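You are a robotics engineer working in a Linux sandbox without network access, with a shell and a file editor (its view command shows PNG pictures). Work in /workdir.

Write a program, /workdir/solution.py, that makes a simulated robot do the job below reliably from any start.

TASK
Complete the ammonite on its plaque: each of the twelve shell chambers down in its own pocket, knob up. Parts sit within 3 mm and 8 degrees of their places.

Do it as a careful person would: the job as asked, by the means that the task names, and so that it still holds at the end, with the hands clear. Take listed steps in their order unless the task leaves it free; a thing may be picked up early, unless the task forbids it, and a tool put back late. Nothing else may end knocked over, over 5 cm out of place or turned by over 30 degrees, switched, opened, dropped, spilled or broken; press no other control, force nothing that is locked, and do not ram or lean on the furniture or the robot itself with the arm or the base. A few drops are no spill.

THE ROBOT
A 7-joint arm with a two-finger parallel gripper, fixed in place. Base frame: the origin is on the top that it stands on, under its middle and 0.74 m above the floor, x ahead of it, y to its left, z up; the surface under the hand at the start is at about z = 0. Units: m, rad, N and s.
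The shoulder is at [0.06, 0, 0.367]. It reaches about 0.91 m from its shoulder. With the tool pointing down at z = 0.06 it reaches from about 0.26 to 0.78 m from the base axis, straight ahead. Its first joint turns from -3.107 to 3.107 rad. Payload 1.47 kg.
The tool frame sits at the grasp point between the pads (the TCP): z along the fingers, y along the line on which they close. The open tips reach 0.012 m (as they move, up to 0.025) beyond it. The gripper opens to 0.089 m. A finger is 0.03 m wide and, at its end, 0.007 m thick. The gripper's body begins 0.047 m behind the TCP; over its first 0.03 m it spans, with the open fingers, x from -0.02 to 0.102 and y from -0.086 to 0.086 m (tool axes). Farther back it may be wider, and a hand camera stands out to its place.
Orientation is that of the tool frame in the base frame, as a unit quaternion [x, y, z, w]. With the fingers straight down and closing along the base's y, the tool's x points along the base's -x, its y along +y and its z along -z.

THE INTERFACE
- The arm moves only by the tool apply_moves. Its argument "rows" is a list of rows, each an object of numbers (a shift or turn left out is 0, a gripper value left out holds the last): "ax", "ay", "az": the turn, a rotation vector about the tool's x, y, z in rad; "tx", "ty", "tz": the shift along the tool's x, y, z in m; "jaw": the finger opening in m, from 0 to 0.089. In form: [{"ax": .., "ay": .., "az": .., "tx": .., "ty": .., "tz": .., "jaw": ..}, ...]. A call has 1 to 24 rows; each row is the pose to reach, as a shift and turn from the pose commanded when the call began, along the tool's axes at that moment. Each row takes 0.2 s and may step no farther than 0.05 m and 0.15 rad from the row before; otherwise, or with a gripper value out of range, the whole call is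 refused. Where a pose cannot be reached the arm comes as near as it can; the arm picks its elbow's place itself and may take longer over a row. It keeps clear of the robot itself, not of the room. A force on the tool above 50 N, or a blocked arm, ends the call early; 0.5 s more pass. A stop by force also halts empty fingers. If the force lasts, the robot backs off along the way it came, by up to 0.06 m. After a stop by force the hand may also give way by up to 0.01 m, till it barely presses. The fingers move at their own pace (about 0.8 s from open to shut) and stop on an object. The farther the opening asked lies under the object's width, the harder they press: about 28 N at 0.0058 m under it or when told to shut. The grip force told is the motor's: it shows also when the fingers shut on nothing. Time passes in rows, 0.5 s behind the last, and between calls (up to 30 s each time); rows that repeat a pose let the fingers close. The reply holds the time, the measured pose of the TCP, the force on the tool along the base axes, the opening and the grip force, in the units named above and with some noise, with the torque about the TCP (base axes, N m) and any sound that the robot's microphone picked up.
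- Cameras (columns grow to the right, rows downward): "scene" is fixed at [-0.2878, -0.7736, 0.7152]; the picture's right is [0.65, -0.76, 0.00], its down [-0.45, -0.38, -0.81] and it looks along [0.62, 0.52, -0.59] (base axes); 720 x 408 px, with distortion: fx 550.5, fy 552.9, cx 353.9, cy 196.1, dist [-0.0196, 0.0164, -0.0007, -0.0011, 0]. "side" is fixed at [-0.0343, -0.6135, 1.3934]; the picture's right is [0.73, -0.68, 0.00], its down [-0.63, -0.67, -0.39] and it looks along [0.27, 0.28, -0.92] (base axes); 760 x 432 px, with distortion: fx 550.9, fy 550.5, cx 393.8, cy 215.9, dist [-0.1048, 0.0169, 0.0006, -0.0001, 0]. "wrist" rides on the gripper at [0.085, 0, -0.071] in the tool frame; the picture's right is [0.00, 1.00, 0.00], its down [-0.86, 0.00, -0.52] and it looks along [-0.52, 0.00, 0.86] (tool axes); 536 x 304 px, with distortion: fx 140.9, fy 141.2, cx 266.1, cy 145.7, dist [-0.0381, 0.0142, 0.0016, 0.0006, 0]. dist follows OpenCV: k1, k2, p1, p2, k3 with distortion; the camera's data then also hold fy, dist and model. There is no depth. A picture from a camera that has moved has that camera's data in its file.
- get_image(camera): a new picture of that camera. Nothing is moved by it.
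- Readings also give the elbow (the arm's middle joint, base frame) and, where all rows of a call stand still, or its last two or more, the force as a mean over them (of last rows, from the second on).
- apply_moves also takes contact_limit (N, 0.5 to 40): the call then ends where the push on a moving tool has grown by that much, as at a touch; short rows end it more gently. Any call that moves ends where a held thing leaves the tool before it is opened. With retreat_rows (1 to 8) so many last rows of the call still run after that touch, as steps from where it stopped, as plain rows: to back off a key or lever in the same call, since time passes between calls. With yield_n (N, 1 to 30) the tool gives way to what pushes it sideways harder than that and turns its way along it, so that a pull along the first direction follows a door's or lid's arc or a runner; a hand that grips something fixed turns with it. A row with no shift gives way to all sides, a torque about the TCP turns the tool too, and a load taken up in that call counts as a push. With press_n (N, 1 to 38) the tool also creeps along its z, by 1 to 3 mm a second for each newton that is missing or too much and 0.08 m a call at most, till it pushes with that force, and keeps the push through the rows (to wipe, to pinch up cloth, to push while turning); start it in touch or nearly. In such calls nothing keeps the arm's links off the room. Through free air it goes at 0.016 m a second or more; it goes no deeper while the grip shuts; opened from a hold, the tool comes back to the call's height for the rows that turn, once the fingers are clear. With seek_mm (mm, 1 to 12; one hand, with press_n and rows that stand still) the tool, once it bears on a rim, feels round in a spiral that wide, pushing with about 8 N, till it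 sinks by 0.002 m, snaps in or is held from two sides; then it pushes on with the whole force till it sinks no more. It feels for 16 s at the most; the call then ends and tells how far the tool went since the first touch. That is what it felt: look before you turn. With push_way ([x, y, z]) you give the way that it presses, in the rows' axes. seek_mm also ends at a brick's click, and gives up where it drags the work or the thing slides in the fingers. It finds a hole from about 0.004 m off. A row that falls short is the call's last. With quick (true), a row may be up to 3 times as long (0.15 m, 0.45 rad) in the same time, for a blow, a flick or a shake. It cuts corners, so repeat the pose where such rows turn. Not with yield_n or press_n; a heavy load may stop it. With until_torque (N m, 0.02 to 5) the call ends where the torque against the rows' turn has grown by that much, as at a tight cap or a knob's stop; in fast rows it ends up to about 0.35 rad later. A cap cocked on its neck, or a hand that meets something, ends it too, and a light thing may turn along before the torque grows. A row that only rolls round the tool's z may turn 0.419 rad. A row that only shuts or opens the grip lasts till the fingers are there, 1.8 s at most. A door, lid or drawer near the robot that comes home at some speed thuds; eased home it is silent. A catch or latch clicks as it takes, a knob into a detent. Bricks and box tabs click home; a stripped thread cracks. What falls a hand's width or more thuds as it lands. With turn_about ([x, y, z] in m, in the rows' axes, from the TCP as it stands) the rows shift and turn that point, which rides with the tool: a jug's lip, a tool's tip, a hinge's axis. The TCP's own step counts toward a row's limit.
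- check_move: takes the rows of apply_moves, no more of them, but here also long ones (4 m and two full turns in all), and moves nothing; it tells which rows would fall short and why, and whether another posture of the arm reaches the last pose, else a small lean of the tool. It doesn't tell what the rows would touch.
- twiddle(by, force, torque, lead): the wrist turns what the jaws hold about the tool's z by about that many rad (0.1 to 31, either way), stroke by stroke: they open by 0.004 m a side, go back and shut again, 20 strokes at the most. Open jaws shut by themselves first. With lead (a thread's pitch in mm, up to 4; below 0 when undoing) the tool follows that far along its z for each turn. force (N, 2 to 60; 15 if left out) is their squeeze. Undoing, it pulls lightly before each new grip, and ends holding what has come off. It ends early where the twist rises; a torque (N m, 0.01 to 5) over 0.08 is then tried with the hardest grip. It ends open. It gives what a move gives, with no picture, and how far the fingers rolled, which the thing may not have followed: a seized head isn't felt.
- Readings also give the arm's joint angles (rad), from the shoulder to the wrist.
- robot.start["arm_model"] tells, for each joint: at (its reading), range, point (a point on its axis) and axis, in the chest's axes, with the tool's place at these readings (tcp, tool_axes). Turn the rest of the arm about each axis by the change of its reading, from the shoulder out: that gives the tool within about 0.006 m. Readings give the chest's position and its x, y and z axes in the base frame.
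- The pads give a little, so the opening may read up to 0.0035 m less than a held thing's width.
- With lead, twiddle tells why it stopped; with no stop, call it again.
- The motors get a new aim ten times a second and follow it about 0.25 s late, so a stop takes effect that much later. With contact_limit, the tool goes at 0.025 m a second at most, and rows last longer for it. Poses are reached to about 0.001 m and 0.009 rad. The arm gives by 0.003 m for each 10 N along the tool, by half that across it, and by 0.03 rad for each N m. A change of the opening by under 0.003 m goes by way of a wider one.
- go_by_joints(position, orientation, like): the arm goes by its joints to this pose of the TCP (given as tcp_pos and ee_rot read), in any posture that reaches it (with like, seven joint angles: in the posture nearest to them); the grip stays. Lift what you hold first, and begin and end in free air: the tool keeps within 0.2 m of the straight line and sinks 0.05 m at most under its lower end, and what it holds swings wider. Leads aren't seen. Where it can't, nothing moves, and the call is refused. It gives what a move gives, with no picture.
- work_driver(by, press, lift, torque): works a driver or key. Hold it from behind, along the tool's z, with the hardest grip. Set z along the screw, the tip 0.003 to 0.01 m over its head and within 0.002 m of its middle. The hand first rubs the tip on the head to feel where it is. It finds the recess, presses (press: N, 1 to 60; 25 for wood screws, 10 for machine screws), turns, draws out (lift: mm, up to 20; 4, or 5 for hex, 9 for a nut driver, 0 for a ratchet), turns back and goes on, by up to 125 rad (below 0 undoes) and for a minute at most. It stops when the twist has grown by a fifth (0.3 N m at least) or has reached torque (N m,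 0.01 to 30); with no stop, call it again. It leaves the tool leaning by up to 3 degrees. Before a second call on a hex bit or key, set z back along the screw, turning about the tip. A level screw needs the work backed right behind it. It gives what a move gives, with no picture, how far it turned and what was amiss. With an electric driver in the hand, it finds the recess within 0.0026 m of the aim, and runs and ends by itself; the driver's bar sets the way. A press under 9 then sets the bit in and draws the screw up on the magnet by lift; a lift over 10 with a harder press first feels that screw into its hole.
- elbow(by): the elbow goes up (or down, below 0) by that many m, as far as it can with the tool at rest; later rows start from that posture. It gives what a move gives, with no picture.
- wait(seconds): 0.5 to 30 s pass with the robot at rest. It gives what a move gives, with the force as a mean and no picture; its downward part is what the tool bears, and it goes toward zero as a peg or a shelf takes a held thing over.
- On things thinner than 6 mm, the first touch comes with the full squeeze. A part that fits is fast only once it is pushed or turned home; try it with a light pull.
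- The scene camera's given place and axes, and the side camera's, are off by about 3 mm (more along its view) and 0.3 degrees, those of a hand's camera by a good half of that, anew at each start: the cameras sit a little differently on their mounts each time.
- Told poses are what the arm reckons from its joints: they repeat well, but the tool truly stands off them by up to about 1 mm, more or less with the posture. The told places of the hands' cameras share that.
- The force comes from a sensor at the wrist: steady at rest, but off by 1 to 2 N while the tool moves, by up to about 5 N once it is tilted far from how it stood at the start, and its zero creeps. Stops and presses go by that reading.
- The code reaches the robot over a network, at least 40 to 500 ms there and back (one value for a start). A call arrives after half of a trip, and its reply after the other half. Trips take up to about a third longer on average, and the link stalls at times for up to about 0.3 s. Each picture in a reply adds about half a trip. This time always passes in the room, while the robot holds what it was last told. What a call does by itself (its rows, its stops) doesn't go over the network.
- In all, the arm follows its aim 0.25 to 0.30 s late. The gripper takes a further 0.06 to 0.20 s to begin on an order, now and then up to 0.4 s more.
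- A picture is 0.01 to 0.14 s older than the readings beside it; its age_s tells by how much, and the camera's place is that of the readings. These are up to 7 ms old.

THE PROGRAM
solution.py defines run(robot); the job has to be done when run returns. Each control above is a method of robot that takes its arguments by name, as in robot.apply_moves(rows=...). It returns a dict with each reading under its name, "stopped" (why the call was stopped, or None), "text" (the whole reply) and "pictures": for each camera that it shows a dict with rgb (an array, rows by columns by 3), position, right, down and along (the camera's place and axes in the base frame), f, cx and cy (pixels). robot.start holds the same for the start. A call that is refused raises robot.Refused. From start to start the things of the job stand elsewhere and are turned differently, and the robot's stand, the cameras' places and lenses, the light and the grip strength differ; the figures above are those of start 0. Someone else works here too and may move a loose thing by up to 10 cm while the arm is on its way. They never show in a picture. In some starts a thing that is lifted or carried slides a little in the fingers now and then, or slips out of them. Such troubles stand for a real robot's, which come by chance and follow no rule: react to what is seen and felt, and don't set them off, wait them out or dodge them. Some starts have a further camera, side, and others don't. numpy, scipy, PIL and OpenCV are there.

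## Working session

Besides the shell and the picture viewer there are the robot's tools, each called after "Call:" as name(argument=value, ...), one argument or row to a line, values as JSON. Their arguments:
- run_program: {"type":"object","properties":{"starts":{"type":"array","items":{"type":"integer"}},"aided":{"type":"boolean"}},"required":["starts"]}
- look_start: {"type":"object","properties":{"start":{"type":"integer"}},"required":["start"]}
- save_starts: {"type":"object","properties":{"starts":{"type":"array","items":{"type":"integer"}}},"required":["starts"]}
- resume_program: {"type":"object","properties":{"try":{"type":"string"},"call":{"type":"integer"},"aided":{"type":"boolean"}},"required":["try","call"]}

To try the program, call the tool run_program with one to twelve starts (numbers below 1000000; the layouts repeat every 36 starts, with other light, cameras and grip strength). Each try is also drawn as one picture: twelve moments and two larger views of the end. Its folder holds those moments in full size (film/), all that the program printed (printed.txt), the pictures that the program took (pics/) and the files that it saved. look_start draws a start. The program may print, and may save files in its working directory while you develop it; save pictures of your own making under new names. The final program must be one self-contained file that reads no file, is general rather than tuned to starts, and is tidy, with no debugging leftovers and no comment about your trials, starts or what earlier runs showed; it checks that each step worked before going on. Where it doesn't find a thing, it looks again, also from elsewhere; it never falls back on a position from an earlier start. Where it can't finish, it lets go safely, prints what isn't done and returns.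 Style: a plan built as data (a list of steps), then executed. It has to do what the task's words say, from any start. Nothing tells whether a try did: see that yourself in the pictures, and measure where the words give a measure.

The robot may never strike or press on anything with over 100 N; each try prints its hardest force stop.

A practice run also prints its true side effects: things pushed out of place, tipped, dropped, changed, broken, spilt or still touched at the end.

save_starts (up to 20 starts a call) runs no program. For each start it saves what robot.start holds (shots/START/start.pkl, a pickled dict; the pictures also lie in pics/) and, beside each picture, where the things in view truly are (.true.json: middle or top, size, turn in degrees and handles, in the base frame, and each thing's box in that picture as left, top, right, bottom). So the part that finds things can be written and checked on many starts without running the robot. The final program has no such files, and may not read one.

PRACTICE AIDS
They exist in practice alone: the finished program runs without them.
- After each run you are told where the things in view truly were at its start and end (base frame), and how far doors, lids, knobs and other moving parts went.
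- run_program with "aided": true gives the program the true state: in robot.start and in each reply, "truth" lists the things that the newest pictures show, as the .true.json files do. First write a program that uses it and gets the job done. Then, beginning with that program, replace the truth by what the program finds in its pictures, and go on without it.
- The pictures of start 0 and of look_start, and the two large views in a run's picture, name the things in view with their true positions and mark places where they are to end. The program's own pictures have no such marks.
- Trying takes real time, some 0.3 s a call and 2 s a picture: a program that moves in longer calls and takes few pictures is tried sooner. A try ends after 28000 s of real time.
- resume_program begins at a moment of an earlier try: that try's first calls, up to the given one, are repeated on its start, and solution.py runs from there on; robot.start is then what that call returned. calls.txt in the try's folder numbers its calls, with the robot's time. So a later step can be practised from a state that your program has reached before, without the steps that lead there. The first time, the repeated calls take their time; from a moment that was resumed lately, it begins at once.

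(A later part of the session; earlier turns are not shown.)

```bash
cd /workdir; cat > dev/list.py <<'E'
import json,glob,pickle,numpy as np
for s in range(36):
    T={}
    for c in ['scene','side','wrist']:
        try: t=json.load(open(f'shots/{s}/pics/000_{c}.true.json'))['things']
        except: continue
        for x in t:
            if 'size' not in x: print('   ??',x); continue
            T[(x['name'],tuple(x['centre']))]=x
    st=pickle.load(open(f'shots/{s}/start.pkl','rb')); st.update(st['pictures'])
    print('---',s,st['tcp_pos'],[k for k in ('side',) if k in st], np.round(st['scene']['position'],2),st['scene']['f'],st['wrist']['f'],st['wrist']['rgb'].shape[:2],sum(x['name']=='shell chamber' for x in T.values()))
    for x in sorted(T.values(),key=lambda x:(x['name'],x['size'][0]*x['size'][1])):
        if (x['name']=='ammonite plaque' and (x['centre']!=[0.285,-0.2,0.02] or x['yaw']!=-90)) or x['tilt'] or (x['name']=='shell chamber' and (x['centre'][2]>0.025 or np.hypot(*x['centre'][:2])<0.27)): print('  ',x['name'],x['centre'],x['size'],x['yaw'],x['tilt'],x['foot_top_z'])
E
python3 dev/list.py
```

```text
--- 0 [0.4585, -0.2018, 0.31] ['side'] [-0.29 -0.77  0.72] 550.5 140.9 (304, 536) 12
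   shell chamber [0.186, -0.004, 0.024] [0.053, 0.061, 0.029] -175.0 0 [0.009, 0.038]
   shell chamber [0.495, 0.021, 0.019] [0.078, 0.066, 0.029] -172.0 11 [-0.004, 0.043]
--- 1 [0.2077, -0.4875, 0.3424] ['side'] [-0.23 -0.84  0.7 ] 503.6 140.9 (304, 536) 12
   shell chamber [0.481, 0.044, 0.02] [0.05, 0.039, 0.029] 172.0 15 [-0.001, 0.041]
   shell chamber [0.186, -0.004, 0.024] [0.053, 0.061, 0.029] -175.0 0 [0.009, 0.038]
--- 2 [0.415, -0.3235, 0.2664] ['side'] [-0.18 -0.63  0.9 ] 434.2 140.9 (304, 536) 12
   shell chamber [0.13, -0.23, 0.024] [0.031, 0.027, 0.029] -73.0 0 [0.009, 0.038]
   shell chamber [0.474, -0.14, 0.021] [0.032, 0.033, 0.029] -37.0 26 [-0.002, 0.044]
   shell chamber [0.092, -0.326, 0.018] [0.05, 0.06, 0.029] -104.0 10 [-0.003, 0.039]
   shell chamber [0.118, -0.414, 0.022] [0.063, 0.06, 0.029] -99.0 16 [-0.002, 0.046]
--- 3 [0.3902, 0.007, 0.3491] ['side'] [ 0.14 -0.94  0.72] 408.4 140.9 (304, 536) 12
   shell chamber [0.505, -0.392, 0.008] [0.031, 0.027, 0.029] -94.0 107 [-0.015, 0.032]
   shell chamber [0.481, -0.108, 0.019] [0.032, 0.033, 0.029] 104.0 19 [-0.001, 0.039]
   shell chamber [0.182, 0.105, 0.024] [0.035, 0.036, 0.029] 150.0 0 [0.009, 0.038]
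   shell chamber [0.168, -0.603, 0.019] [0.033, 0.04, 0.029] 46.0 29 [-0.007, 0.044]
   shell chamber [0.481, -0.291, 0.02] [0.046, 0.042, 0.029] -126.0 15 [-0.002, 0.042]
   shell chamber [0.186, -0.004, 0.024] [0.053, 0.061, 0.029] -175.0 0 [0.009, 0.038]
   shell chamber [0.482, 0.009, 0.021] [0.078, 0.066, 0.029] 154.0 10 [-0.002, 0.043]
   ?? {'name': 'orange t-shirt', 'centre': [0.36, 0.373, 0.022], 'corners': [[0.264, 0.37, 0.017], [0.391, 0.267, 0.01], [0.476, 0.429, 0.005], [0.342, 0.484, 0.015]], 'top_z': 0.065, 'own_corners': [[0.336, 0.424, 0.003], [0.366, 0.369, 0.002], [0.298, 0.341, 0.001], [0.475, 0.417, 0.002]], 'lies_open': 0.22, 'neck': [0.395, 0.328, 0.002], 'box': [275, 73, 345, 115]}
   ?? {'name': 'orange t-shirt', 'centre': [0.36, 0.373, 0.022], 'corners': [[0.264, 0.37, 0.017], [0.391, 0.267, 0.01], [0.476, 0.429, 0.005], [0.342, 0.484, 0.015]], 'top_z': 0.065, 'own_corners': [[0.336, 0.424, 0.003], [0.366, 0.369, 0.002], [0.298, 0.341, 0.001], [0.475, 0.417, 0.002]], 'lies_open': 0.22, 'neck': [0.395, 0.328, 0.002], 'box': [257, 277, 326, 345]}
   ?? {'name': 'orange t-shirt', 'centre': [0.36, 0.373, 0.022], 'corners': [[0.264, 0.37, 0.017], [0.391, 0.267, 0.01], [0.476, 0.429, 0.005], [0.342, 0.484, 0.015]], 'top_z': 0.065, 'own_corners': [[0.336, 0.424, 0.003], [0.366, 0.369, 0.002], [0.298, 0.341, 0.001], [0.475, 0.417, 0.002]], 'lies_open': 0.22, 'neck': [0.395, 0.328, 0.002], 'box': [341, -17, 479, 112]}
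--- 4 [0.4529, 0.0962, 0.2882] ['side'] [ 0.1  -0.74  0.85] 452.5 140.9 (304, 536) 12
   ammonite plaque [0.285, -0.15, 0.02] [0.26, 0.25, 0.022] -90.0 0 [0.009, 0.031]
   shell chamber [0.5, -0.346, 0.009] [0.031, 0.027, 0.029] 86.0 90 [-0.009, 0.028]
   shell chamber [0.186, 0.046, 0.024] [0.053, 0.061, 0.029] -175.0 0 [0.009, 0.038]
--- 5 [-0.0548, -0.5101, 0.2842] ['side'] [ 0.23 -0.8   0.92] 426.9 140.9 (304, 536) 12
   shell chamber [0.222, 0.142, 0.024] [0.035, 0.036, 0.029] 109.0 0 [0.009, 0.038]
--- 6 [0.4433, -0.1342, 0.2907] ['side'] [-0.   -0.85  0.82] 477.1 140.9 (304, 536) 12
   shell chamber [0.486, -0.29, 0.019] [0.05, 0.039, 0.029] -4.0 17 [-0.004, 0.042]
   shell chamber [0.194, -0.599, 0.021] [0.046, 0.048, 0.029] 70.0 18 [-0.002, 0.044]
   shell chamber [0.186, -0.004, 0.024] [0.053, 0.061, 0.029] -175.0 0 [0.009, 0.038]
--- 7 [0.2414, -0.4749, 0.2697] ['side'] [-0.33 -0.5   0.92] 503.4 140.9 (304, 536) 12
   ammonite plaque [0.285, -0.25, 0.02] [0.26, 0.25, 0.022] -90.0 0 [0.009, 0.031]
   shell chamber [0.166, -0.666, 0.011] [0.031, 0.027, 0.029] -155.0 90 [-0.009, 0.032]
   shell chamber [0.186, -0.054, 0.024] [0.053, 0.061, 0.029] -175.0 0 [0.009, 0.038]
   shell chamber [0.491, -0.55, 0.019] [0.063, 0.06, 0.029] 162.0 11 [-0.003, 0.041]
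   shell chamber [0.489, -0.147, 0.019] [0.078, 0.066, 0.029] -64.0 10 [-0.004, 0.042]
--- 8 [0.25, -0.3354, 0.3238] ['side'] [-0.17 -1.05  0.68] 550.5 140.9 (304, 536) 12
   ammonite plaque [0.285, -0.3, 0.02] [0.26, 0.25, 0.022] -90.0 0 [0.009, 0.031]
   shell chamber [0.228, 0.125, 0.009] [0.03, 0.026, 0.029] -17.0 107 [-0.012, 0.031]
--- 9 [0.3276, -0.2908, 0.2532] ['side'] [-0.37 -0.56  0.9 ] 550.5 140.9 (304, 536) 12
   ammonite plaque [0.285, -0.3, 0.02] [0.26, 0.25, 0.022] -90.0 0 [0.009, 0.031]
   shell chamber [0.497, -0.26, 0.018] [0.05, 0.06, 0.029] 69.0 11 [-0.003, 0.04]
   shell chamber [0.186, -0.104, 0.024] [0.053, 0.061, 0.029] -175.0 0 [0.009, 0.038]
   shell chamber [0.267, -0.002, 0.024] [0.078, 0.066, 0.029] -110.0 0 [0.009, 0.038]
--- 10 [0.3023, -0.2187, 0.2917] ['side'] [-0.41 -0.58  0.73] 550.5 140.9 (304, 536) 12
   ammonite plaque [0.285, -0.35, 0.02] [0.26, 0.25, 0.022] -90.0 0 [0.009, 0.031]
   shell chamber [0.501, -0.237, 0.011] [0.032, 0.033, 0.029] 25.0 113 [-0.014, 0.035]
   shell chamber [0.23, -0.134, 0.024] [0.053, 0.061, 0.029] 51.0 0 [0.009, 0.038]
   shell chamber [0.266, 0.012, 0.024] [0.078, 0.066, 0.029] -8.0 0 [0.009, 0.038]
--- 11 [0.4093, -0.2152, 0.3397] ['side'] [-0.2  -0.76  0.85] 463.0 140.9 (304, 536) 12
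   ammonite plaque [0.285, -0.25, 0.02] [0.26, 0.25, 0.022] -90.0 0 [0.009, 0.031]
   shell chamber [0.061, -0.227, 0.015] [0.046, 0.048, 0.029] -93.0 0 [0.0, 0.029]
   shell chamber [0.186, -0.054, 0.024] [0.053, 0.061, 0.029] -175.0 0 [0.009, 0.038]
   shell chamber [0.158, -0.645, 0.023] [0.063, 0.06, 0.029] 158.0 20 [-0.005, 0.05]
   shell chamber [0.498, -0.135, 0.018] [0.078, 0.066, 0.029] -156.0 10 [-0.005, 0.042]
--- 12 [0.2624, -0.3456, 0.3281] ['side'] [-0.05 -0.82  0.78] 417.7 140.9 (304, 536) 12
   ammonite plaque [0.285, -0.15, 0.02] [0.26, 0.25, 0.022] -90.0 0 [0.009, 0.031]
   shell chamber [0.484, -0.147, 0.018] [0.032, 0.033, 0.029] 153.0 20 [-0.003, 0.039]
   shell chamber [0.309, -0.555, 0.02] [0.05, 0.06, 0.029] -55.0 17 [-0.005, 0.045]
   shell chamber [0.184, -0.549, 0.021] [0.063, 0.06, 0.029] 8.0 16 [-0.002, 0.045]
   shell chamber [0.491, 0.023, 0.02] [0.078, 0.066, 0.029] -168.0 9 [-0.002, 0.041]
--- 13 [0.4975, -0.1946, 0.282] ['side'] [-0.17 -0.78  0.97] 550.5 140.9 (304, 536) 12
   ammonite plaque [0.285, -0.3, 0.02] [0.26, 0.25, 0.022] -90.0 0 [0.009, 0.031]
   shell chamber [0.182, 0.004, 0.024] [0.035, 0.036, 0.029] 150.0 0 [0.009, 0.038]
   shell chamber [0.312, -0.701, 0.02] [0.033, 0.04, 0.029] -112.0 22 [-0.002, 0.042]
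   shell chamber [0.419, -0.703, 0.019] [0.046, 0.048, 0.029] 147.0 26 [-0.008, 0.046]
   shell chamber [0.186, -0.104, 0.024] [0.053, 0.061, 0.029] -175.0 0 [0.009, 0.038]
--- 14 [0.2962, -0.2436, 0.3569] ['side'] [-0.13 -0.91  0.63] 452.0 140.9 (304, 536) 12
   ammonite plaque [0.285, -0.25, 0.02] [0.26, 0.25, 0.022] -90.0 0 [0.009, 0.031]
   shell chamber [0.182, 0.055, 0.024] [0.035, 0.036, 0.029] 150.0 0 [0.009, 0.038]
   shell chamber [0.487, -0.135, 0.019] [0.046, 0.042, 0.029] -178.0 15 [-0.002, 0.04]
   shell chamber [0.186, -0.054, 0.024] [0.053, 0.061, 0.029] -175.0 0 [0.009, 0.038]
   shell chamber [0.492, -0.329, 0.019] [0.063, 0.06, 0.029] 90.0 10 [0.0, 0.039]
--- 15 [0.4868, -0.2098, 0.2919] ['side'] [ 0.36 -1.09  0.7 ] 437.3 140.9 (304, 536) 12
   ammonite plaque [0.285, -0.3, 0.02] [0.26, 0.25, 0.022] -90.0 0 [0.009, 0.031]
   shell chamber [0.214, -0.702, 0.019] [0.031, 0.027, 0.029] 66.0 26 [-0.002, 0.041]
   shell chamber [0.474, -0.114, 0.021] [0.032, 0.033, 0.029] -38.0 26 [-0.002, 0.044]
   shell chamber [0.186, -0.104, 0.024] [0.053, 0.061, 0.029] -175.0 0 [0.009, 0.038]
   shell chamber [0.26, -0.016, 0.024] [0.078, 0.066, 0.029] -98.0 0 [0.009, 0.038]
--- 16 [0.4912, -0.2095, 0.3009] ['side'] [ 0.01 -0.79  0.89] 465.9 140.9 (304, 536) 12
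   ammonite plaque [0.285, -0.25, 0.02] [0.26, 0.25, 0.022] -90.0 0 [0.009, 0.031]
   shell chamber [0.306, -0.658, 0.018] [0.033, 0.04, 0.029] 38.0 20 [-0.005, 0.04]
   shell chamber [0.484, -0.388, 0.018] [0.046, 0.042, 0.029] 82.0 17 [-0.003, 0.04]
   shell chamber [0.477, -0.152, 0.02] [0.05, 0.039, 0.029] 53.0 20 [-0.004, 0.044]
   shell chamber [0.186, -0.054, 0.024] [0.053, 0.061, 0.029] -175.0 0 [0.009, 0.038]
   shell chamber [0.494, -0.249, 0.019] [0.063, 0.06, 0.029] 94.0 9 [-0.001, 0.039]
--- 17 [0.2348, -0.3319, 0.2692] ['side'] [-0.32 -1.19  0.87] 550.5 140.9 (304, 536) 12
   shell chamber [0.478, -0.15, 0.019] [0.03, 0.026, 0.029] -154.0 30 [-0.003, 0.04]
   shell chamber [0.475, -0.09, 0.021] [0.05, 0.039, 0.029] 21.0 24 [-0.005, 0.046]
   shell chamber [0.186, -0.004, 0.024] [0.053, 0.061, 0.029] -175.0 0 [0.009, 0.038]
   ?? {'name': 'orange t-shirt', 'centre': [0.36, 0.223, 0.022], 'corners': [[0.264, 0.22, 0.017], [0.391, 0.117, 0.01], [0.477, 0.279, 0.005], [0.342, 0.334, 0.015]], 'top_z': 0.065, 'own_corners': [[0.337, 0.274, 0.003], [0.366, 0.219, 0.002], [0.298, 0.191, 0.001], [0.475, 0.267, 0.002]], 'lies_open': 0.22, 'neck': [0.395, 0.178, 0.002], 'box': [284, 78, 344, 113]}
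   ?? {'name': 'orange t-shirt', 'centre': [0.36, 0.223, 0.022], 'corners': [[0.264, 0.22, 0.017], [0.391, 0.117, 0.01], [0.477, 0.279, 0.005], [0.342, 0.334, 0.015]], 'top_z': 0.065, 'own_corners': [[0.337, 0.274, 0.003], [0.366, 0.219, 0.002], [0.298, 0.191, 0.001], [0.475, 0.267, 0.002]], 'lies_open': 0.22, 'neck': [0.395, 0.178, 0.002], 'box': [329, 61, 392, 112]}
   ?? {'name': 'orange t-shirt', 'centre': [0.36, 0.223, 0.022], 'corners': [[0.264, 0.22, 0.017], [0.391, 0.117, 0.01], [0.477, 0.279, 0.005], [0.342, 0.334, 0.015]], 'top_z': 0.065, 'own_corners': [[0.337, 0.274, 0.003], [0.366, 0.219, 0.002], [0.298, 0.191, 0.001], [0.475, 0.267, 0.002]], 'lies_open': 0.22, 'neck': [0.395, 0.178, 0.002], 'box': [368, -24, 531, 115]}
--- 18 [0.4487, -0.114, 0.2813] ['side'] [ 0.01 -0.95  0.8 ] 402.7 140.9 (304, 536) 12
   ammonite plaque [0.285, -0.3, 0.02] [0.26, 0.25, 0.022] -90.0 0 [0.009, 0.031]
   shell chamber [0.215, 0.076, 0.024] [0.032, 0.033, 0.029] -112.0 0 [0.009, 0.038]
   shell chamber [0.115, -0.444, 0.021] [0.033, 0.04, 0.029] 130.0 22 [-0.003, 0.044]
   shell chamber [0.485, -0.604, 0.018] [0.046, 0.048, 0.029] -131.0 17 [-0.005, 0.042]
--- 19 [0.0113, -0.5091, 0.2564] ['side'] [ 0.15 -1.03  0.69] 466.1 140.9 (304, 536) 12
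   ammonite plaque [0.285, -0.25, 0.02] [0.26, 0.25, 0.022] -90.0 0 [0.009, 0.031]
   shell chamber [0.095, -0.34, 0.011] [0.031, 0.027, 0.029] 50.0 90 [-0.009, 0.032]
   shell chamber [0.24, 0.053, 0.024] [0.035, 0.036, 0.029] -3.0 0 [0.009, 0.038]
   shell chamber [0.114, -0.465, 0.021] [0.046, 0.042, 0.029] 43.0 17 [-0.002, 0.044]
   shell chamber [0.48, -0.137, 0.02] [0.05, 0.039, 0.029] 89.0 18 [0.0, 0.039]
   shell chamber [0.115, -0.571, 0.021] [0.046, 0.048, 0.029] 90.0 19 [-0.001, 0.042]
   shell chamber [0.336, -0.654, 0.021] [0.05, 0.06, 0.029] 20.0 14 [-0.002, 0.043]
   shell chamber [0.497, 0.001, 0.018] [0.078, 0.066, 0.029] -120.0 10 [-0.004, 0.041]
   ?? {'name': 'orange t-shirt', 'centre': [0.36, 0.173, 0.022], 'corners': [[0.265, 0.17, 0.017], [0.391, 0.067, 0.01], [0.477, 0.229, 0.005], [0.342, 0.284, 0.015]], 'top_z': 0.065, 'own_corners': [[0.337, 0.224, 0.003], [0.366, 0.169, 0.002], [0.298, 0.141, 0.001], [0.475, 0.217, 0.002]], 'lies_open': 0.22, 'neck': [0.395, 0.128, 0.002], 'box': [356, 86, 417, 121]}
   ?? {'name': 'orange t-shirt', 'centre': [0.36, 0.173, 0.022], 'corners': [[0.265, 0.17, 0.017], [0.391, 0.067, 0.01], [0.477, 0.229, 0.005], [0.342, 0.284, 0.015]], 'top_z': 0.065, 'own_corners': [[0.337, 0.224, 0.003], [0.366, 0.169, 0.002], [0.298, 0.141, 0.001], [0.475, 0.217, 0.002]], 'lies_open': 0.22, 'neck': [0.395, 0.128, 0.002], 'box': [322, 333, 401, 411]}
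   ?? {'name': 'orange t-shirt', 'centre': [0.36, 0.173, 0.022], 'corners': [[0.265, 0.17, 0.017], [0.391, 0.067, 0.01], [0.477, 0.229, 0.005], [0.342, 0.284, 0.015]], 'top_z': 0.065, 'own_corners': [[0.337, 0.224, 0.003], [0.366, 0.169, 0.002], [0.298, 0.141, 0.001], [0.475, 0.217, 0.002]], 'lies_open': 0.22, 'neck': [0.395, 0.128, 0.002], 'box': [357, 71, 472, 159]}
--- 20 [0.333, -0.1665, 0.2587] ['side'] [ 0.16 -1.    0.73] 391.4 140.9 (304, 536) 12
   ammonite plaque [0.285, -0.35, 0.02] [0.26, 0.25, 0.022] -90.0 0 [0.009, 0.031]
   shell chamber [0.476, -0.272, 0.021] [0.046, 0.042, 0.029] -145.0 16 [-0.002, 0.043]
   shell chamber [0.267, -0.033, 0.024] [0.078, 0.066, 0.029] 60.0 0 [0.009, 0.038]
--- 21 [0.4807, 0.2322, 0.2783] ['side'] [ 0.35 -0.31  0.92] 550.5 140.9 (304, 536) 12
   ammonite plaque [0.35, 0.285, 0.02] [0.26, 0.25, 0.022] 0.0 0 [0.009, 0.031]
   shell chamber [0.157, 0.481, 0.017] [0.035, 0.036, 0.029] 68.0 27 [-0.006, 0.04]
   shell chamber [0.755, 0.201, 0.02] [0.046, 0.042, 0.029] 3.0 16 [-0.001, 0.041]
   shell chamber [0.441, 0.487, 0.019] [0.05, 0.06, 0.029] 47.0 13 [-0.003, 0.042]
   shell chamber [-0.005, 0.251, 0.024] [0.078, 0.066, 0.029] -29.0 0 [0.009, 0.038]
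--- 22 [0.0085, -0.3694, 0.2721] ['side'] [ 0.14 -0.93  0.78] 431.8 140.9 (304, 536) 12
   shell chamber [0.116, -0.258, 0.021] [0.033, 0.04, 0.029] -121.0 21 [-0.002, 0.044]
   shell chamber [0.186, -0.004, 0.024] [0.053, 0.061, 0.029] -175.0 0 [0.009, 0.038]
   shell chamber [0.49, -0.331, 0.019] [0.063, 0.06, 0.029] -109.0 11 [-0.002, 0.041]
--- 23 [0.3002, -0.4191, 0.276] ['side'] [0.28 0.52 0.64] 441.9 140.9 (304, 536) 12
   ammonite plaque [0.285, -0.25, 0.02] [0.26, 0.25, 0.022] -90.0 0 [0.009, 0.031]
   shell chamber [0.5, -0.315, 0.013] [0.033, 0.04, 0.029] 94.0 90 [-0.007, 0.034]
   shell chamber [0.186, -0.054, 0.024] [0.053, 0.061, 0.029] -175.0 0 [0.009, 0.038]
--- 24 [0.2061, 0.3512, 0.3117] ['side'] [ 0.64 -0.36  0.65] 550.5 140.9 (304, 536) 12
   ammonite plaque [0.25, 0.285, 0.02] [0.26, 0.25, 0.022] 0.0 0 [0.009, 0.031]
   shell chamber [0.653, 0.264, 0.02] [0.046, 0.042, 0.029] 79.0 21 [-0.004, 0.043]
   shell chamber [0.186, 0.475, 0.02] [0.05, 0.039, 0.029] -142.0 31 [-0.008, 0.049]
   shell chamber [0.398, 0.11, 0.02] [0.046, 0.048, 0.029] 88.0 16 [-0.001, 0.04]
   shell chamber [0.022, 0.49, 0.019] [0.078, 0.066, 0.029] -54.0 11 [-0.005, 0.043]
--- 25 [0.4574, -0.0701, 0.2645] ['side'] [1.08 0.08 0.71] 452.7 140.9 (304, 536) 12
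   ammonite plaque [0.45, -0.285, 0.02] [0.26, 0.25, 0.022] 180.0 0 [0.009, 0.031]
   shell chamber [0.402, -0.472, 0.022] [0.063, 0.06, 0.029] -16.0 16 [-0.002, 0.046]
--- 26 [0.0572, -0.3553, 0.2787] ['side'] [ 0.17 -1.27  0.89] 550.5 140.9 (304, 536) 12
   shell chamber [0.472, -0.047, 0.022] [0.05, 0.039, 0.029] -128.0 19 [-0.002, 0.046]
   shell chamber [0.254, -0.003, 0.024] [0.053, 0.061, 0.029] 112.0 0 [0.009, 0.038]
   shell chamber [0.172, -0.602, 0.021] [0.063, 0.06, 0.029] 90.0 14 [0.0, 0.043]
--- 27 [0.402, -0.2291, 0.3566] ['side'] [-0.26 -0.58  0.88] 512.9 140.9 (304, 536) 12
   ammonite plaque [0.285, -0.15, 0.02] [0.26, 0.25, 0.022] -90.0 0 [0.009, 0.031]
   shell chamber [0.478, -0.034, 0.02] [0.05, 0.039, 0.029] 54.0 19 [-0.004, 0.044]
   shell chamber [0.11, -0.25, 0.02] [0.046, 0.048, 0.029] 98.0 15 [-0.001, 0.041]
   shell chamber [0.43, -0.553, 0.02] [0.05, 0.06, 0.029] -56.0 18 [-0.006, 0.045]
   shell chamber [0.107, -0.44, 0.02] [0.063, 0.06, 0.029] -64.0 13 [-0.004, 0.043]
--- 28 [0.2309, 0.3356, 0.3506] ['side'] [1.09 0.11 1.22] 517.6 140.9 (304, 536) 12
   ammonite plaque [0.35, 0.285, 0.02] [0.26, 0.25, 0.022] 0.0 0 [0.009, 0.031]
   shell chamber [-0.07, 0.242, 0.013] [0.03, 0.026, 0.029] 76.0 90 [-0.005, 0.031]
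   shell chamber [0.563, 0.478, 0.019] [0.033, 0.04, 0.029] -20.0 27 [-0.006, 0.044]
   shell chamber [0.755, 0.335, 0.02] [0.046, 0.048, 0.029] -159.0 16 [-0.003, 0.042]
--- 29 [0.3052, -0.2587, 0.3123] ['side'] [-0.39 -0.58  0.85] 550.5 140.9 (304, 536) 12
   shell chamber [0.11, -0.301, 0.018] [0.033, 0.04, 0.029] -66.0 25 [-0.006, 0.042]
   shell chamber [0.103, -0.49, 0.019] [0.046, 0.042, 0.029] 175.0 17 [-0.004, 0.041]
   shell chamber [0.477, -0.163, 0.021] [0.05, 0.039, 0.029] -73.0 18 [-0.001, 0.042]
   shell chamber [0.478, -0.568, 0.021] [0.046, 0.048, 0.029] 147.0 15 [-0.002, 0.043]
   shell chamber [0.104, -0.377, 0.019] [0.05, 0.06, 0.029] 118.0 12 [-0.003, 0.042]
   shell chamber [0.186, -0.004, 0.024] [0.053, 0.061, 0.029] -175.0 0 [0.009, 0.038]
--- 30 [0.2328, -0.2757, 0.3042] ['side'] [ 0.15 -0.94  0.78] 375.0 140.9 (304, 536) 12
   ammonite plaque [0.285, -0.25, 0.02] [0.26, 0.25, 0.022] -90.0 0 [0.009, 0.031]
   shell chamber [0.204, -0.657, 0.017] [0.031, 0.027, 0.029] 154.0 26 [-0.005, 0.039]
   shell chamber [0.252, -0.051, 0.024] [0.032, 0.033, 0.029] -131.0 0 [0.009, 0.038]
   shell chamber [0.182, 0.055, 0.024] [0.035, 0.036, 0.029] 150.0 0 [0.009, 0.038]
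--- 31 [0.3982, -0.2361, 0.3533] ['side'] [ 0.8  -0.68  0.72] 489.0 140.9 (304, 536) 12
   ammonite plaque [0.378, 0.025, 0.02] [0.26, 0.25, 0.022] -45.0 0 [0.009, 0.031]
   shell chamber [0.602, 0.08, 0.018] [0.046, 0.042, 0.029] 149.0 16 [-0.004, 0.04]
   shell chamber [0.312, -0.172, 0.019] [0.05, 0.06, 0.029] -163.0 11 [-0.003, 0.04]
   shell chamber [0.17, 0.093, 0.024] [0.053, 0.061, 0.029] -130.0 0 [0.009, 0.038]
--- 32 [-0.0333, -0.5076, 0.2662] ['side'] [ 0.21 -1.06  0.85] 396.0 140.9 (304, 536) 12
   ammonite plaque [0.285, -0.35, 0.02] [0.26, 0.25, 0.022] -90.0 0 [0.009, 0.031]
   shell chamber [0.182, -0.045, 0.024] [0.035, 0.036, 0.029] 150.0 0 [0.009, 0.038]
   shell chamber [0.485, -0.286, 0.019] [0.046, 0.042, 0.029] 36.0 20 [-0.005, 0.043]
   shell chamber [0.49, -0.064, 0.018] [0.05, 0.039, 0.029] 136.0 14 [-0.004, 0.04]
   shell chamber [0.186, -0.154, 0.024] [0.053, 0.061, 0.029] -175.0 0 [0.009, 0.038]
--- 33 [0.2649, -0.2938, 0.3088] ['side'] [-0.49 -0.58  0.76] 550.5 140.9 (304, 536) 12
   ammonite plaque [0.285, -0.35, 0.02] [0.26, 0.25, 0.022] -90.0 0 [0.009, 0.031]
   shell chamber [0.476, -0.33, 0.02] [0.032, 0.033, 0.029] -27.0 25 [-0.002, 0.042]
   shell chamber [0.186, -0.154, 0.024] [0.053, 0.061, 0.029] -175.0 0 [0.009, 0.038]
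--- 34 [0.4224, -0.2254, 0.3546] ['side'] [ 0.84 -0.99  0.98] 550.5 140.9 (304, 536) 12
   ammonite plaque [0.449, -0.046, 0.02] [0.26, 0.25, 0.022] -45.0 0 [0.009, 0.031]
   shell chamber [0.179, 0.187, 0.024] [0.078, 0.066, 0.029] 69.0 0 [0.009, 0.038]
--- 35 [0.4356, -0.1253, 0.2907] ['side'] [-0.12 -1.19  0.98] 550.5 140.9 (304, 536) 12
   ammonite plaque [0.285, -0.25, 0.02] [0.26, 0.25, 0.022] -90.0 0 [0.009, 0.031]
   shell chamber [0.182, 0.055, 0.024] [0.035, 0.036, 0.029] 150.0 0 [0.009, 0.038]
   shell chamber [0.186, -0.054, 0.024] [0.053, 0.061, 0.029] -175.0 0 [0.009, 0.038]
   shell chamber [0.482, -0.535, 0.02] [0.063, 0.06, 0.029] -77.0 12 [-0.001, 0.041]
```

```bash
cd /workdir; python3 -c "
import cv2,numpy as np
for n,ss in enumerate([[21,23,24,25,28,31],[34,8,10,15,19,33]]):
    ims=[cv2.resize(cv2.imread(f'shots/{s}/pics/000_scene.png'),(720,408)) for s in ss]
    cv2.imwrite(f'view/scenesb{n}.png',np.vstack([np.hstack(ims[i:i+2]) for i in (0,2,4)]))
    ims=[cv2.resize(cv2.imread(f'shots/{s}/pics/000_side.png'),(720,408)) for s in ss]
    cv2.imwrite(f'view/sidesb{n}.png',np.vstack([np.hstack(ims[i:i+2]) for i in (0,2,4)]))
"
```

```text
(no output)
```

View /workdir/view/scenesb0.png

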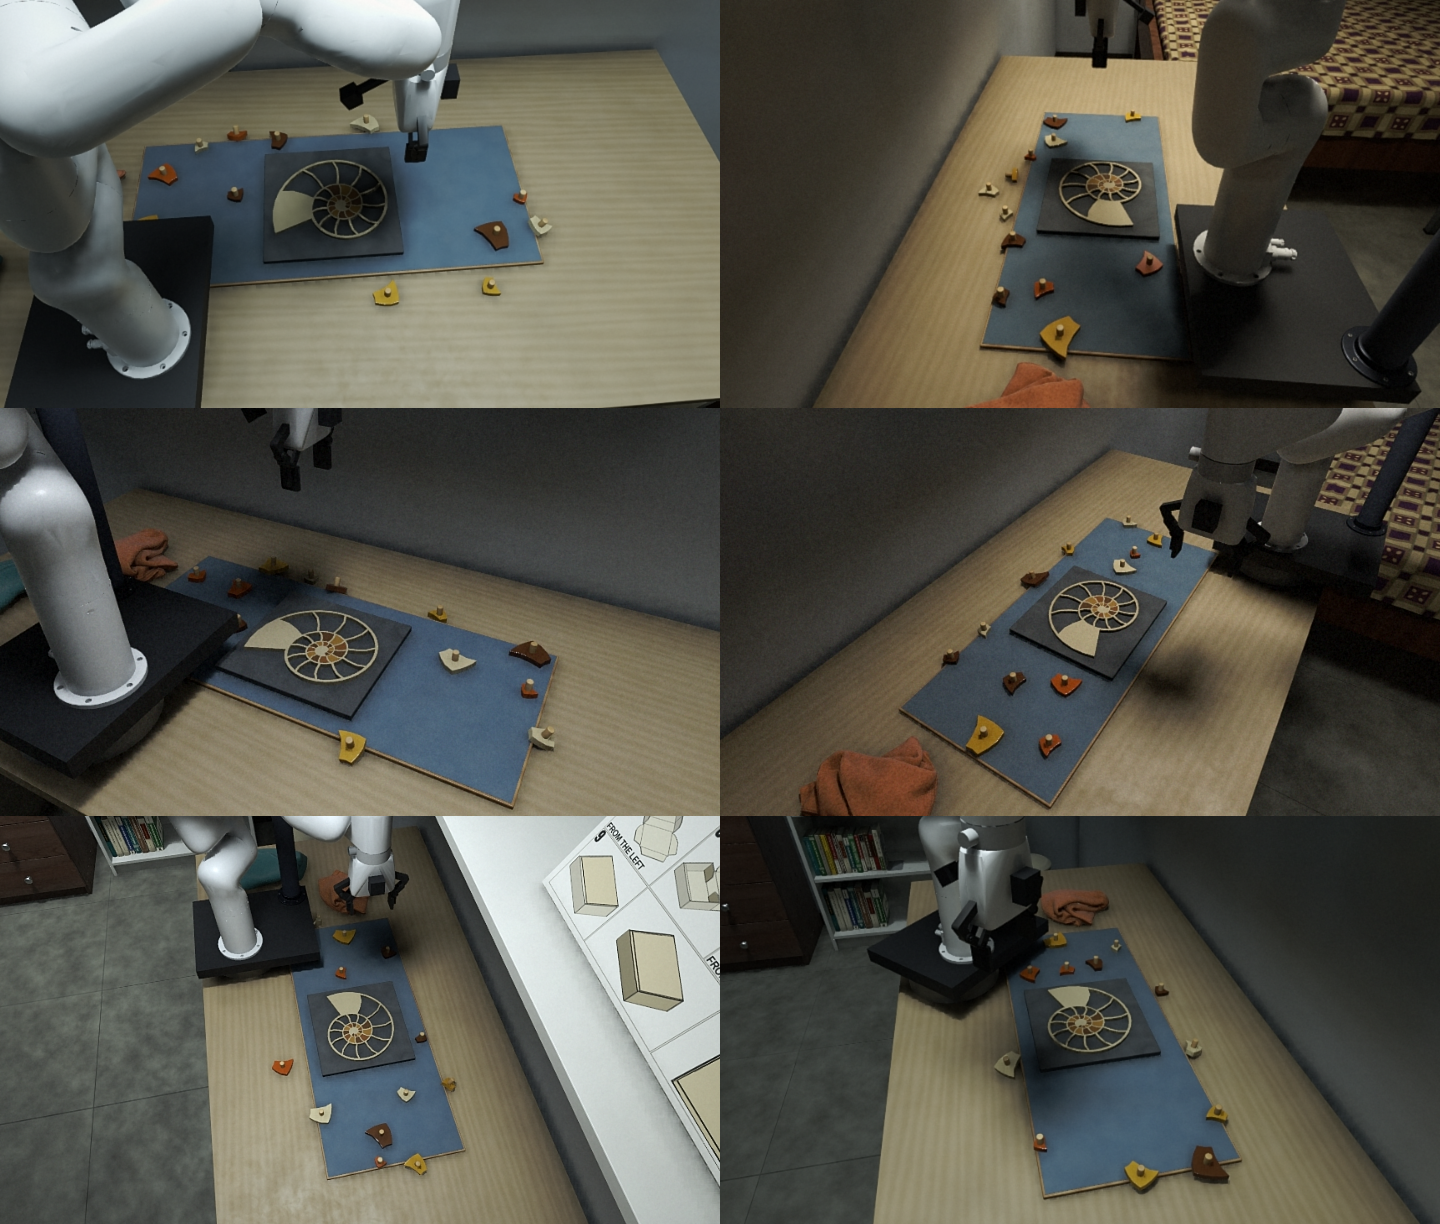

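View /workdir/view/sidesb0.png

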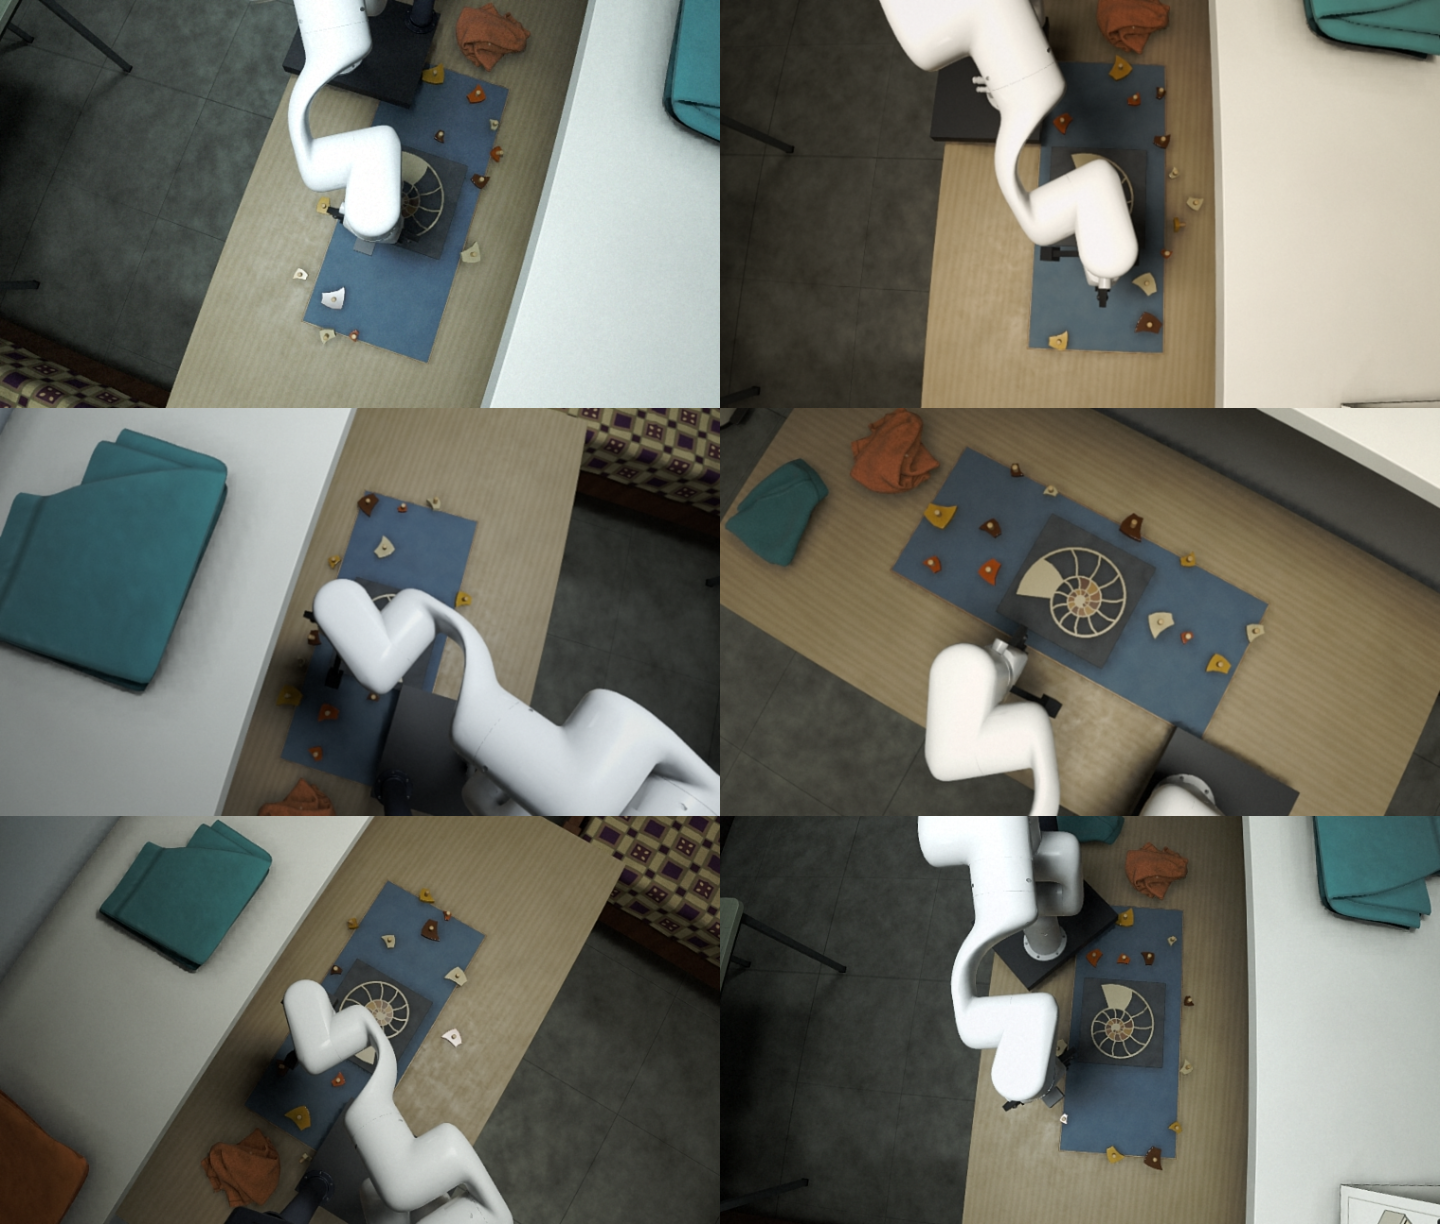

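```bash
cd /workdir; cat > dev/lib0.py <<'E'
import numpy as np, pickle, time
from scipy.spatial.transform import Rotation as Rot
def down(yaw):
    """tool down; the camera looks along heading yaw"""
    return Rot.from_euler('z',yaw).as_matrix()@np.diag([-1.,1,-1])
class A:
    def __init__(s,robot):
        s.r=robot; s.last=robot.start; s.p=np.array(robot.start['tcp_pos']); s.R=Rot.from_quat(robot.start['ee_rot']).as_matrix(); s.n=0; s.log=[]
    def rows(s,p,R,step=0.045,ang=0.14,jaw=None):
        d=s.R.T@(np.array(p)-s.p); rv=Rot.from_matrix(s.R.T@R).as_rotvec()
        n=max(1,int(np.ceil(max(np.linalg.norm(d)/step,np.linalg.norm(rv)/ang))))
        return d,rv,n
    def go(s,p,R,step=0.045,ang=0.14,jaw=None,**kw):
        while True:
            d,rv,n=s.rows(p,R,step,ang)
            m=min(n,24); rows=[]
            for i in range(1,m+1):
                t=d*i/n; a=rv*i/n
                row=dict(tx=t[0],ty=t[1],tz=t[2],ax=a[0],ay=a[1],az=a[2])
                row={k:float(v) for k,v in row.items()}
                if jaw is not None: row['jaw']=jaw
                rows.append(row)
            s.last=s.r.apply_moves(rows=rows,**kw)
            s.p=s.p+s.R@(d*m/n); s.R=s.R@Rot.from_rotvec(rv*m/n).as_matrix()
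            if s.last['stopped']:
                print('STOP',s.last['text']); s.sync(); break
            if m==n: break
        return s.last
    def sync(s):
        s.p=np.array(s.last['tcp_pos']); s.R=Rot.from_quat(s.last['ee_rot']).as_matrix()
    def shot(s,cam='wrist',tag=''):
        r=s.r.get_image(camera=cam)
        s.log.append(dict(tag=tag,cam=cam,pic=r['pictures'][cam],read={k:v for k,v in s.last.items() if k!='pictures'},truth=r.get('truth')))
        return r
    def save(s,name='log.pkl'):
        pickle.dump(s.log,open(name,'wb'))
E
cat dev/lib0.py > solution.py; cat >> solution.py <<'E'
def run(robot):
    a=A(robot)
    print([m for m in dir(robot) if not m.startswith('_')])
    r=a.go([0.36,-0.2,0.16],down(0))
    print({k:(v if k!='pictures' else list(v)) for k,v in r.items()})
    r=a.shot(); print({k:(v if k!='pictures' else list(v)) for k,v in r.items()})
    r=robot.check_move(rows=[dict(tx=0.17,ty=0.2,tz=0.1),dict(tx=0.17,ty=0.2,tz=0.13)]); print(r)
    r=robot.check_move(rows=[dict(tx=0.05,ty=0.0,tz=0.1)]); print(r)
    r=a.go([0.34,-0.2,0.08],down(0)); print(r['text']); a.shot()
    r=a.go([0.34,-0.2,0.05],down(0),jaw=0.0); print(r['text']); a.shot()
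    r=robot.wait(seconds=0.5); print(r['text']); a.shot()
    a.go([0.34,-0.2,0.12],down(0),jaw=0.089)
    a.go([0.41,-0.437,0.12],down(0)); a.shot()
    a.go([0.404,-0.437,0.06],down(0)); a.shot()
    a.go([0.45,-0.437,0.05],down(0)); a.shot()
    a.go([0.45,-0.437,0.12],down(0)); a.shot('scene'); a.shot('side')
    a.save()
E
```

```text
(no output)
```

Call:
run_program(
  starts=[0],
  aided=true,
)

```text
start 0: the program ran to its end; ended at 17 s after 20 calls; force stops 1, the hardest at 50 N; side effects: none; picture: runs/003_start0/film.png
truly, at the start (base frame, m): shell chamber middle [0.483, -0.494, 0.015], turned -161.0 degrees; shell chamber middle [0.35, 0.073, 0.024], turned 78.0 degrees; shell chamber middle [0.273, -0.033, 0.024], turned 129.0 degrees; shell chamber middle [0.167, -0.37, 0.024], turned 23.0 degrees; shell chamber middle [0.45, 0.173, 0.024], turned -122.0 degrees; shell chamber middle [0.488, -0.174, 0.015], turned -34.0 degrees; shell chamber middle [0.327, 0.166, 0.024], turned 47.0 degrees; shell chamber middle [0.067, -0.288, 0.015], turned 59.0 degrees; shell chamber middle [0.186, -0.004, 0.024], turned -175.0 degrees; shell chamber middle [0.404, -0.437, 0.024], turned -38.0 degrees; shell chamber middle [0.383, -0.591, 0.024], turned 93.0 degrees; shell chamber middle [0.495, 0.021, 0.019], turned -172.0 degrees; ammonite plaque middle [0.285, -0.2, 0.02], turned -90.0 degrees; fossil project board middle [0.295, -0.2, 0.005], turned -90.0 degrees
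truly, at the end (base frame, m): shell chamber middle [0.483, -0.494, 0.015], turned -161.0 degrees; shell chamber middle [0.35, 0.073, 0.024], turned 78.0 degrees; shell chamber middle [0.273, -0.033, 0.024], turned 129.0 degrees; shell chamber middle [0.167, -0.37, 0.024], turned 23.0 degrees; shell chamber middle [0.45, 0.173, 0.024], turned -122.0 degrees; shell chamber middle [0.488, -0.174, 0.015], turned -34.0 degrees; shell chamber middle [0.327, 0.166, 0.024], turned 47.0 degrees; shell chamber middle [0.067, -0.288, 0.015], turned 59.0 degrees; shell chamber middle [0.186, -0.004, 0.024], turned -175.0 degrees; shell chamber middle [0.351, -0.465, 0.024], turned -41.0 degrees; shell chamber middle [0.383, -0.591, 0.024], turned 93.0 degrees; shell chamber middle [0.495, 0.021, 0.019], turned -172.0 degrees; fossil project board middle [0.295, -0.2, 0.005], turned -90.0 degrees; ammonite plaque middle [0.285, -0.2, 0.02], turned -90.0 degrees
ilt': 11, 'foot_top_z': [-0.004, 0.043]}, {'name': 'ammonite plaque', 'centre': [0.285, -0.2, 0.02], 'size': [0.26, 0.25, 0.022], 'yaw': -90.0, 'tilt': 0, 'foot_top_z': [0.009, 0.031]}, {'name': 'fossil project board', 'centre': [0.295, -0.2, 0.005], 'size': [0.78, 0.34, 0.009], 'yaw': -90.0, 'tilt': 0, 'foot_top_z': [0.0, 0.009]}], 'pictures': {}}
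clock: 3.5
tcp_pos: [0.3392, -0.1997, 0.0803]
ee_rot: [0.0, 1.0, 0.001, -0.001]
wrist_force: [-0.2, 0.2, -0.2]
torque: [-0.04, -0.03, 0.01]
gripper_width: 0.0887
grip_force: 0.1
joint angles: [-0.595, 0.211, -0.021, 2.695, 0.023, 0.237, 2.503]
elbow: [0.153, -0.064, 0.642]
joints allow a turn about the tool's z of: [1.396, -6.283]
chest position: [-0.0001, -0.0001, 0.3669]
chest axes: [[1.0, 0.0, 0.0], [0.0, 1.0, 0.0], [0.0, 0.0, 1.0]]
STOP clock: 5.5
tcp_pos: [0.3421, -0.1992, 0.0565]
ee_rot: [-0.003, 1.0, 0.004, 0.0]
wrist_force: [0.9, 0.2, 2.0]
torque: [-0.05, 0.1, 0.0]
gripper_width: 0.0295
grip_force: 0.0
joint angles: [-0.609, 0.312, 0.0, 2.67, 0.047, 0.164, 2.48]
elbow: [0.1751, -0.08, 0.63]
joints allow a turn about the tool's z of: [1.396, -6.283]
chest position: [-0.0001, -0.0001, 0.3669]
chest axes: [[1.0, 0.0, 0.0001], [0.0, 1.0, -0.0001], [-0.0001, 0.0001, 1.0]]
stops so far: 1, the hardest at 50 N
stopped in row 1: the force on the tool passed its limit at 50 N (the readings are from after the stop); the commanded pose is now the measured one
clock: 5.5
tcp_pos: [0.3421, -0.1992, 0.0565]
ee_rot: [-0.003, 1.0, 0.004, 0.0]
wrist_force: [0.9, 0.2, 2.0]
torque: [-0.05, 0.1, 0.0]
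gripper_width: 0.0295
grip_force: 0.0
joint angles: [-0.609, 0.312, 0.0, 2.67, 0.047, 0.164, 2.48]
elbow: [0.1751, -0.08, 0.63]
joints allow a turn about the tool's z of: [1.396, -6.283]
chest position: [-0.0001, -0.0001, 0.3669]
chest axes: [[1.0, 0.0, 0.0001], [0.0, 1.0, -0.0001], [-0.0001, 0.0001, 1.0]]
stops so far: 1, the hardest at 50 N
stopped in row 1: the force on the tool passed its limit at 50 N (the readings are from after the stop); the commanded pose is now the measured one
clock: 7.1
tcp_pos: [0.3405, -0.1992, 0.0555]
ee_rot: [-0.002, 1.0, 0.005, -0.001]
wrist_force: [0.0, 0.0, 0.1]
mean force: [0.02, -0.07, 0.18]
torque: [-0.01, -0.01, 0.0]
gripper_width: 0.0405
grip_force: 0.1
joint angles: [-0.611, 0.316, 0.0, 2.672, 0.049, 0.161, 2.478]
elbow: [0.175, -0.081, 0.6291]
chest position: [-0.0001, -0.0001, 0.3669]
chest axes: [[1.0, 0.0, 0.0], [0.0, 1.0, 0.0], [0.0, 0.0, 1.0]]
stops so far: 1, the hardest at 50 N
```

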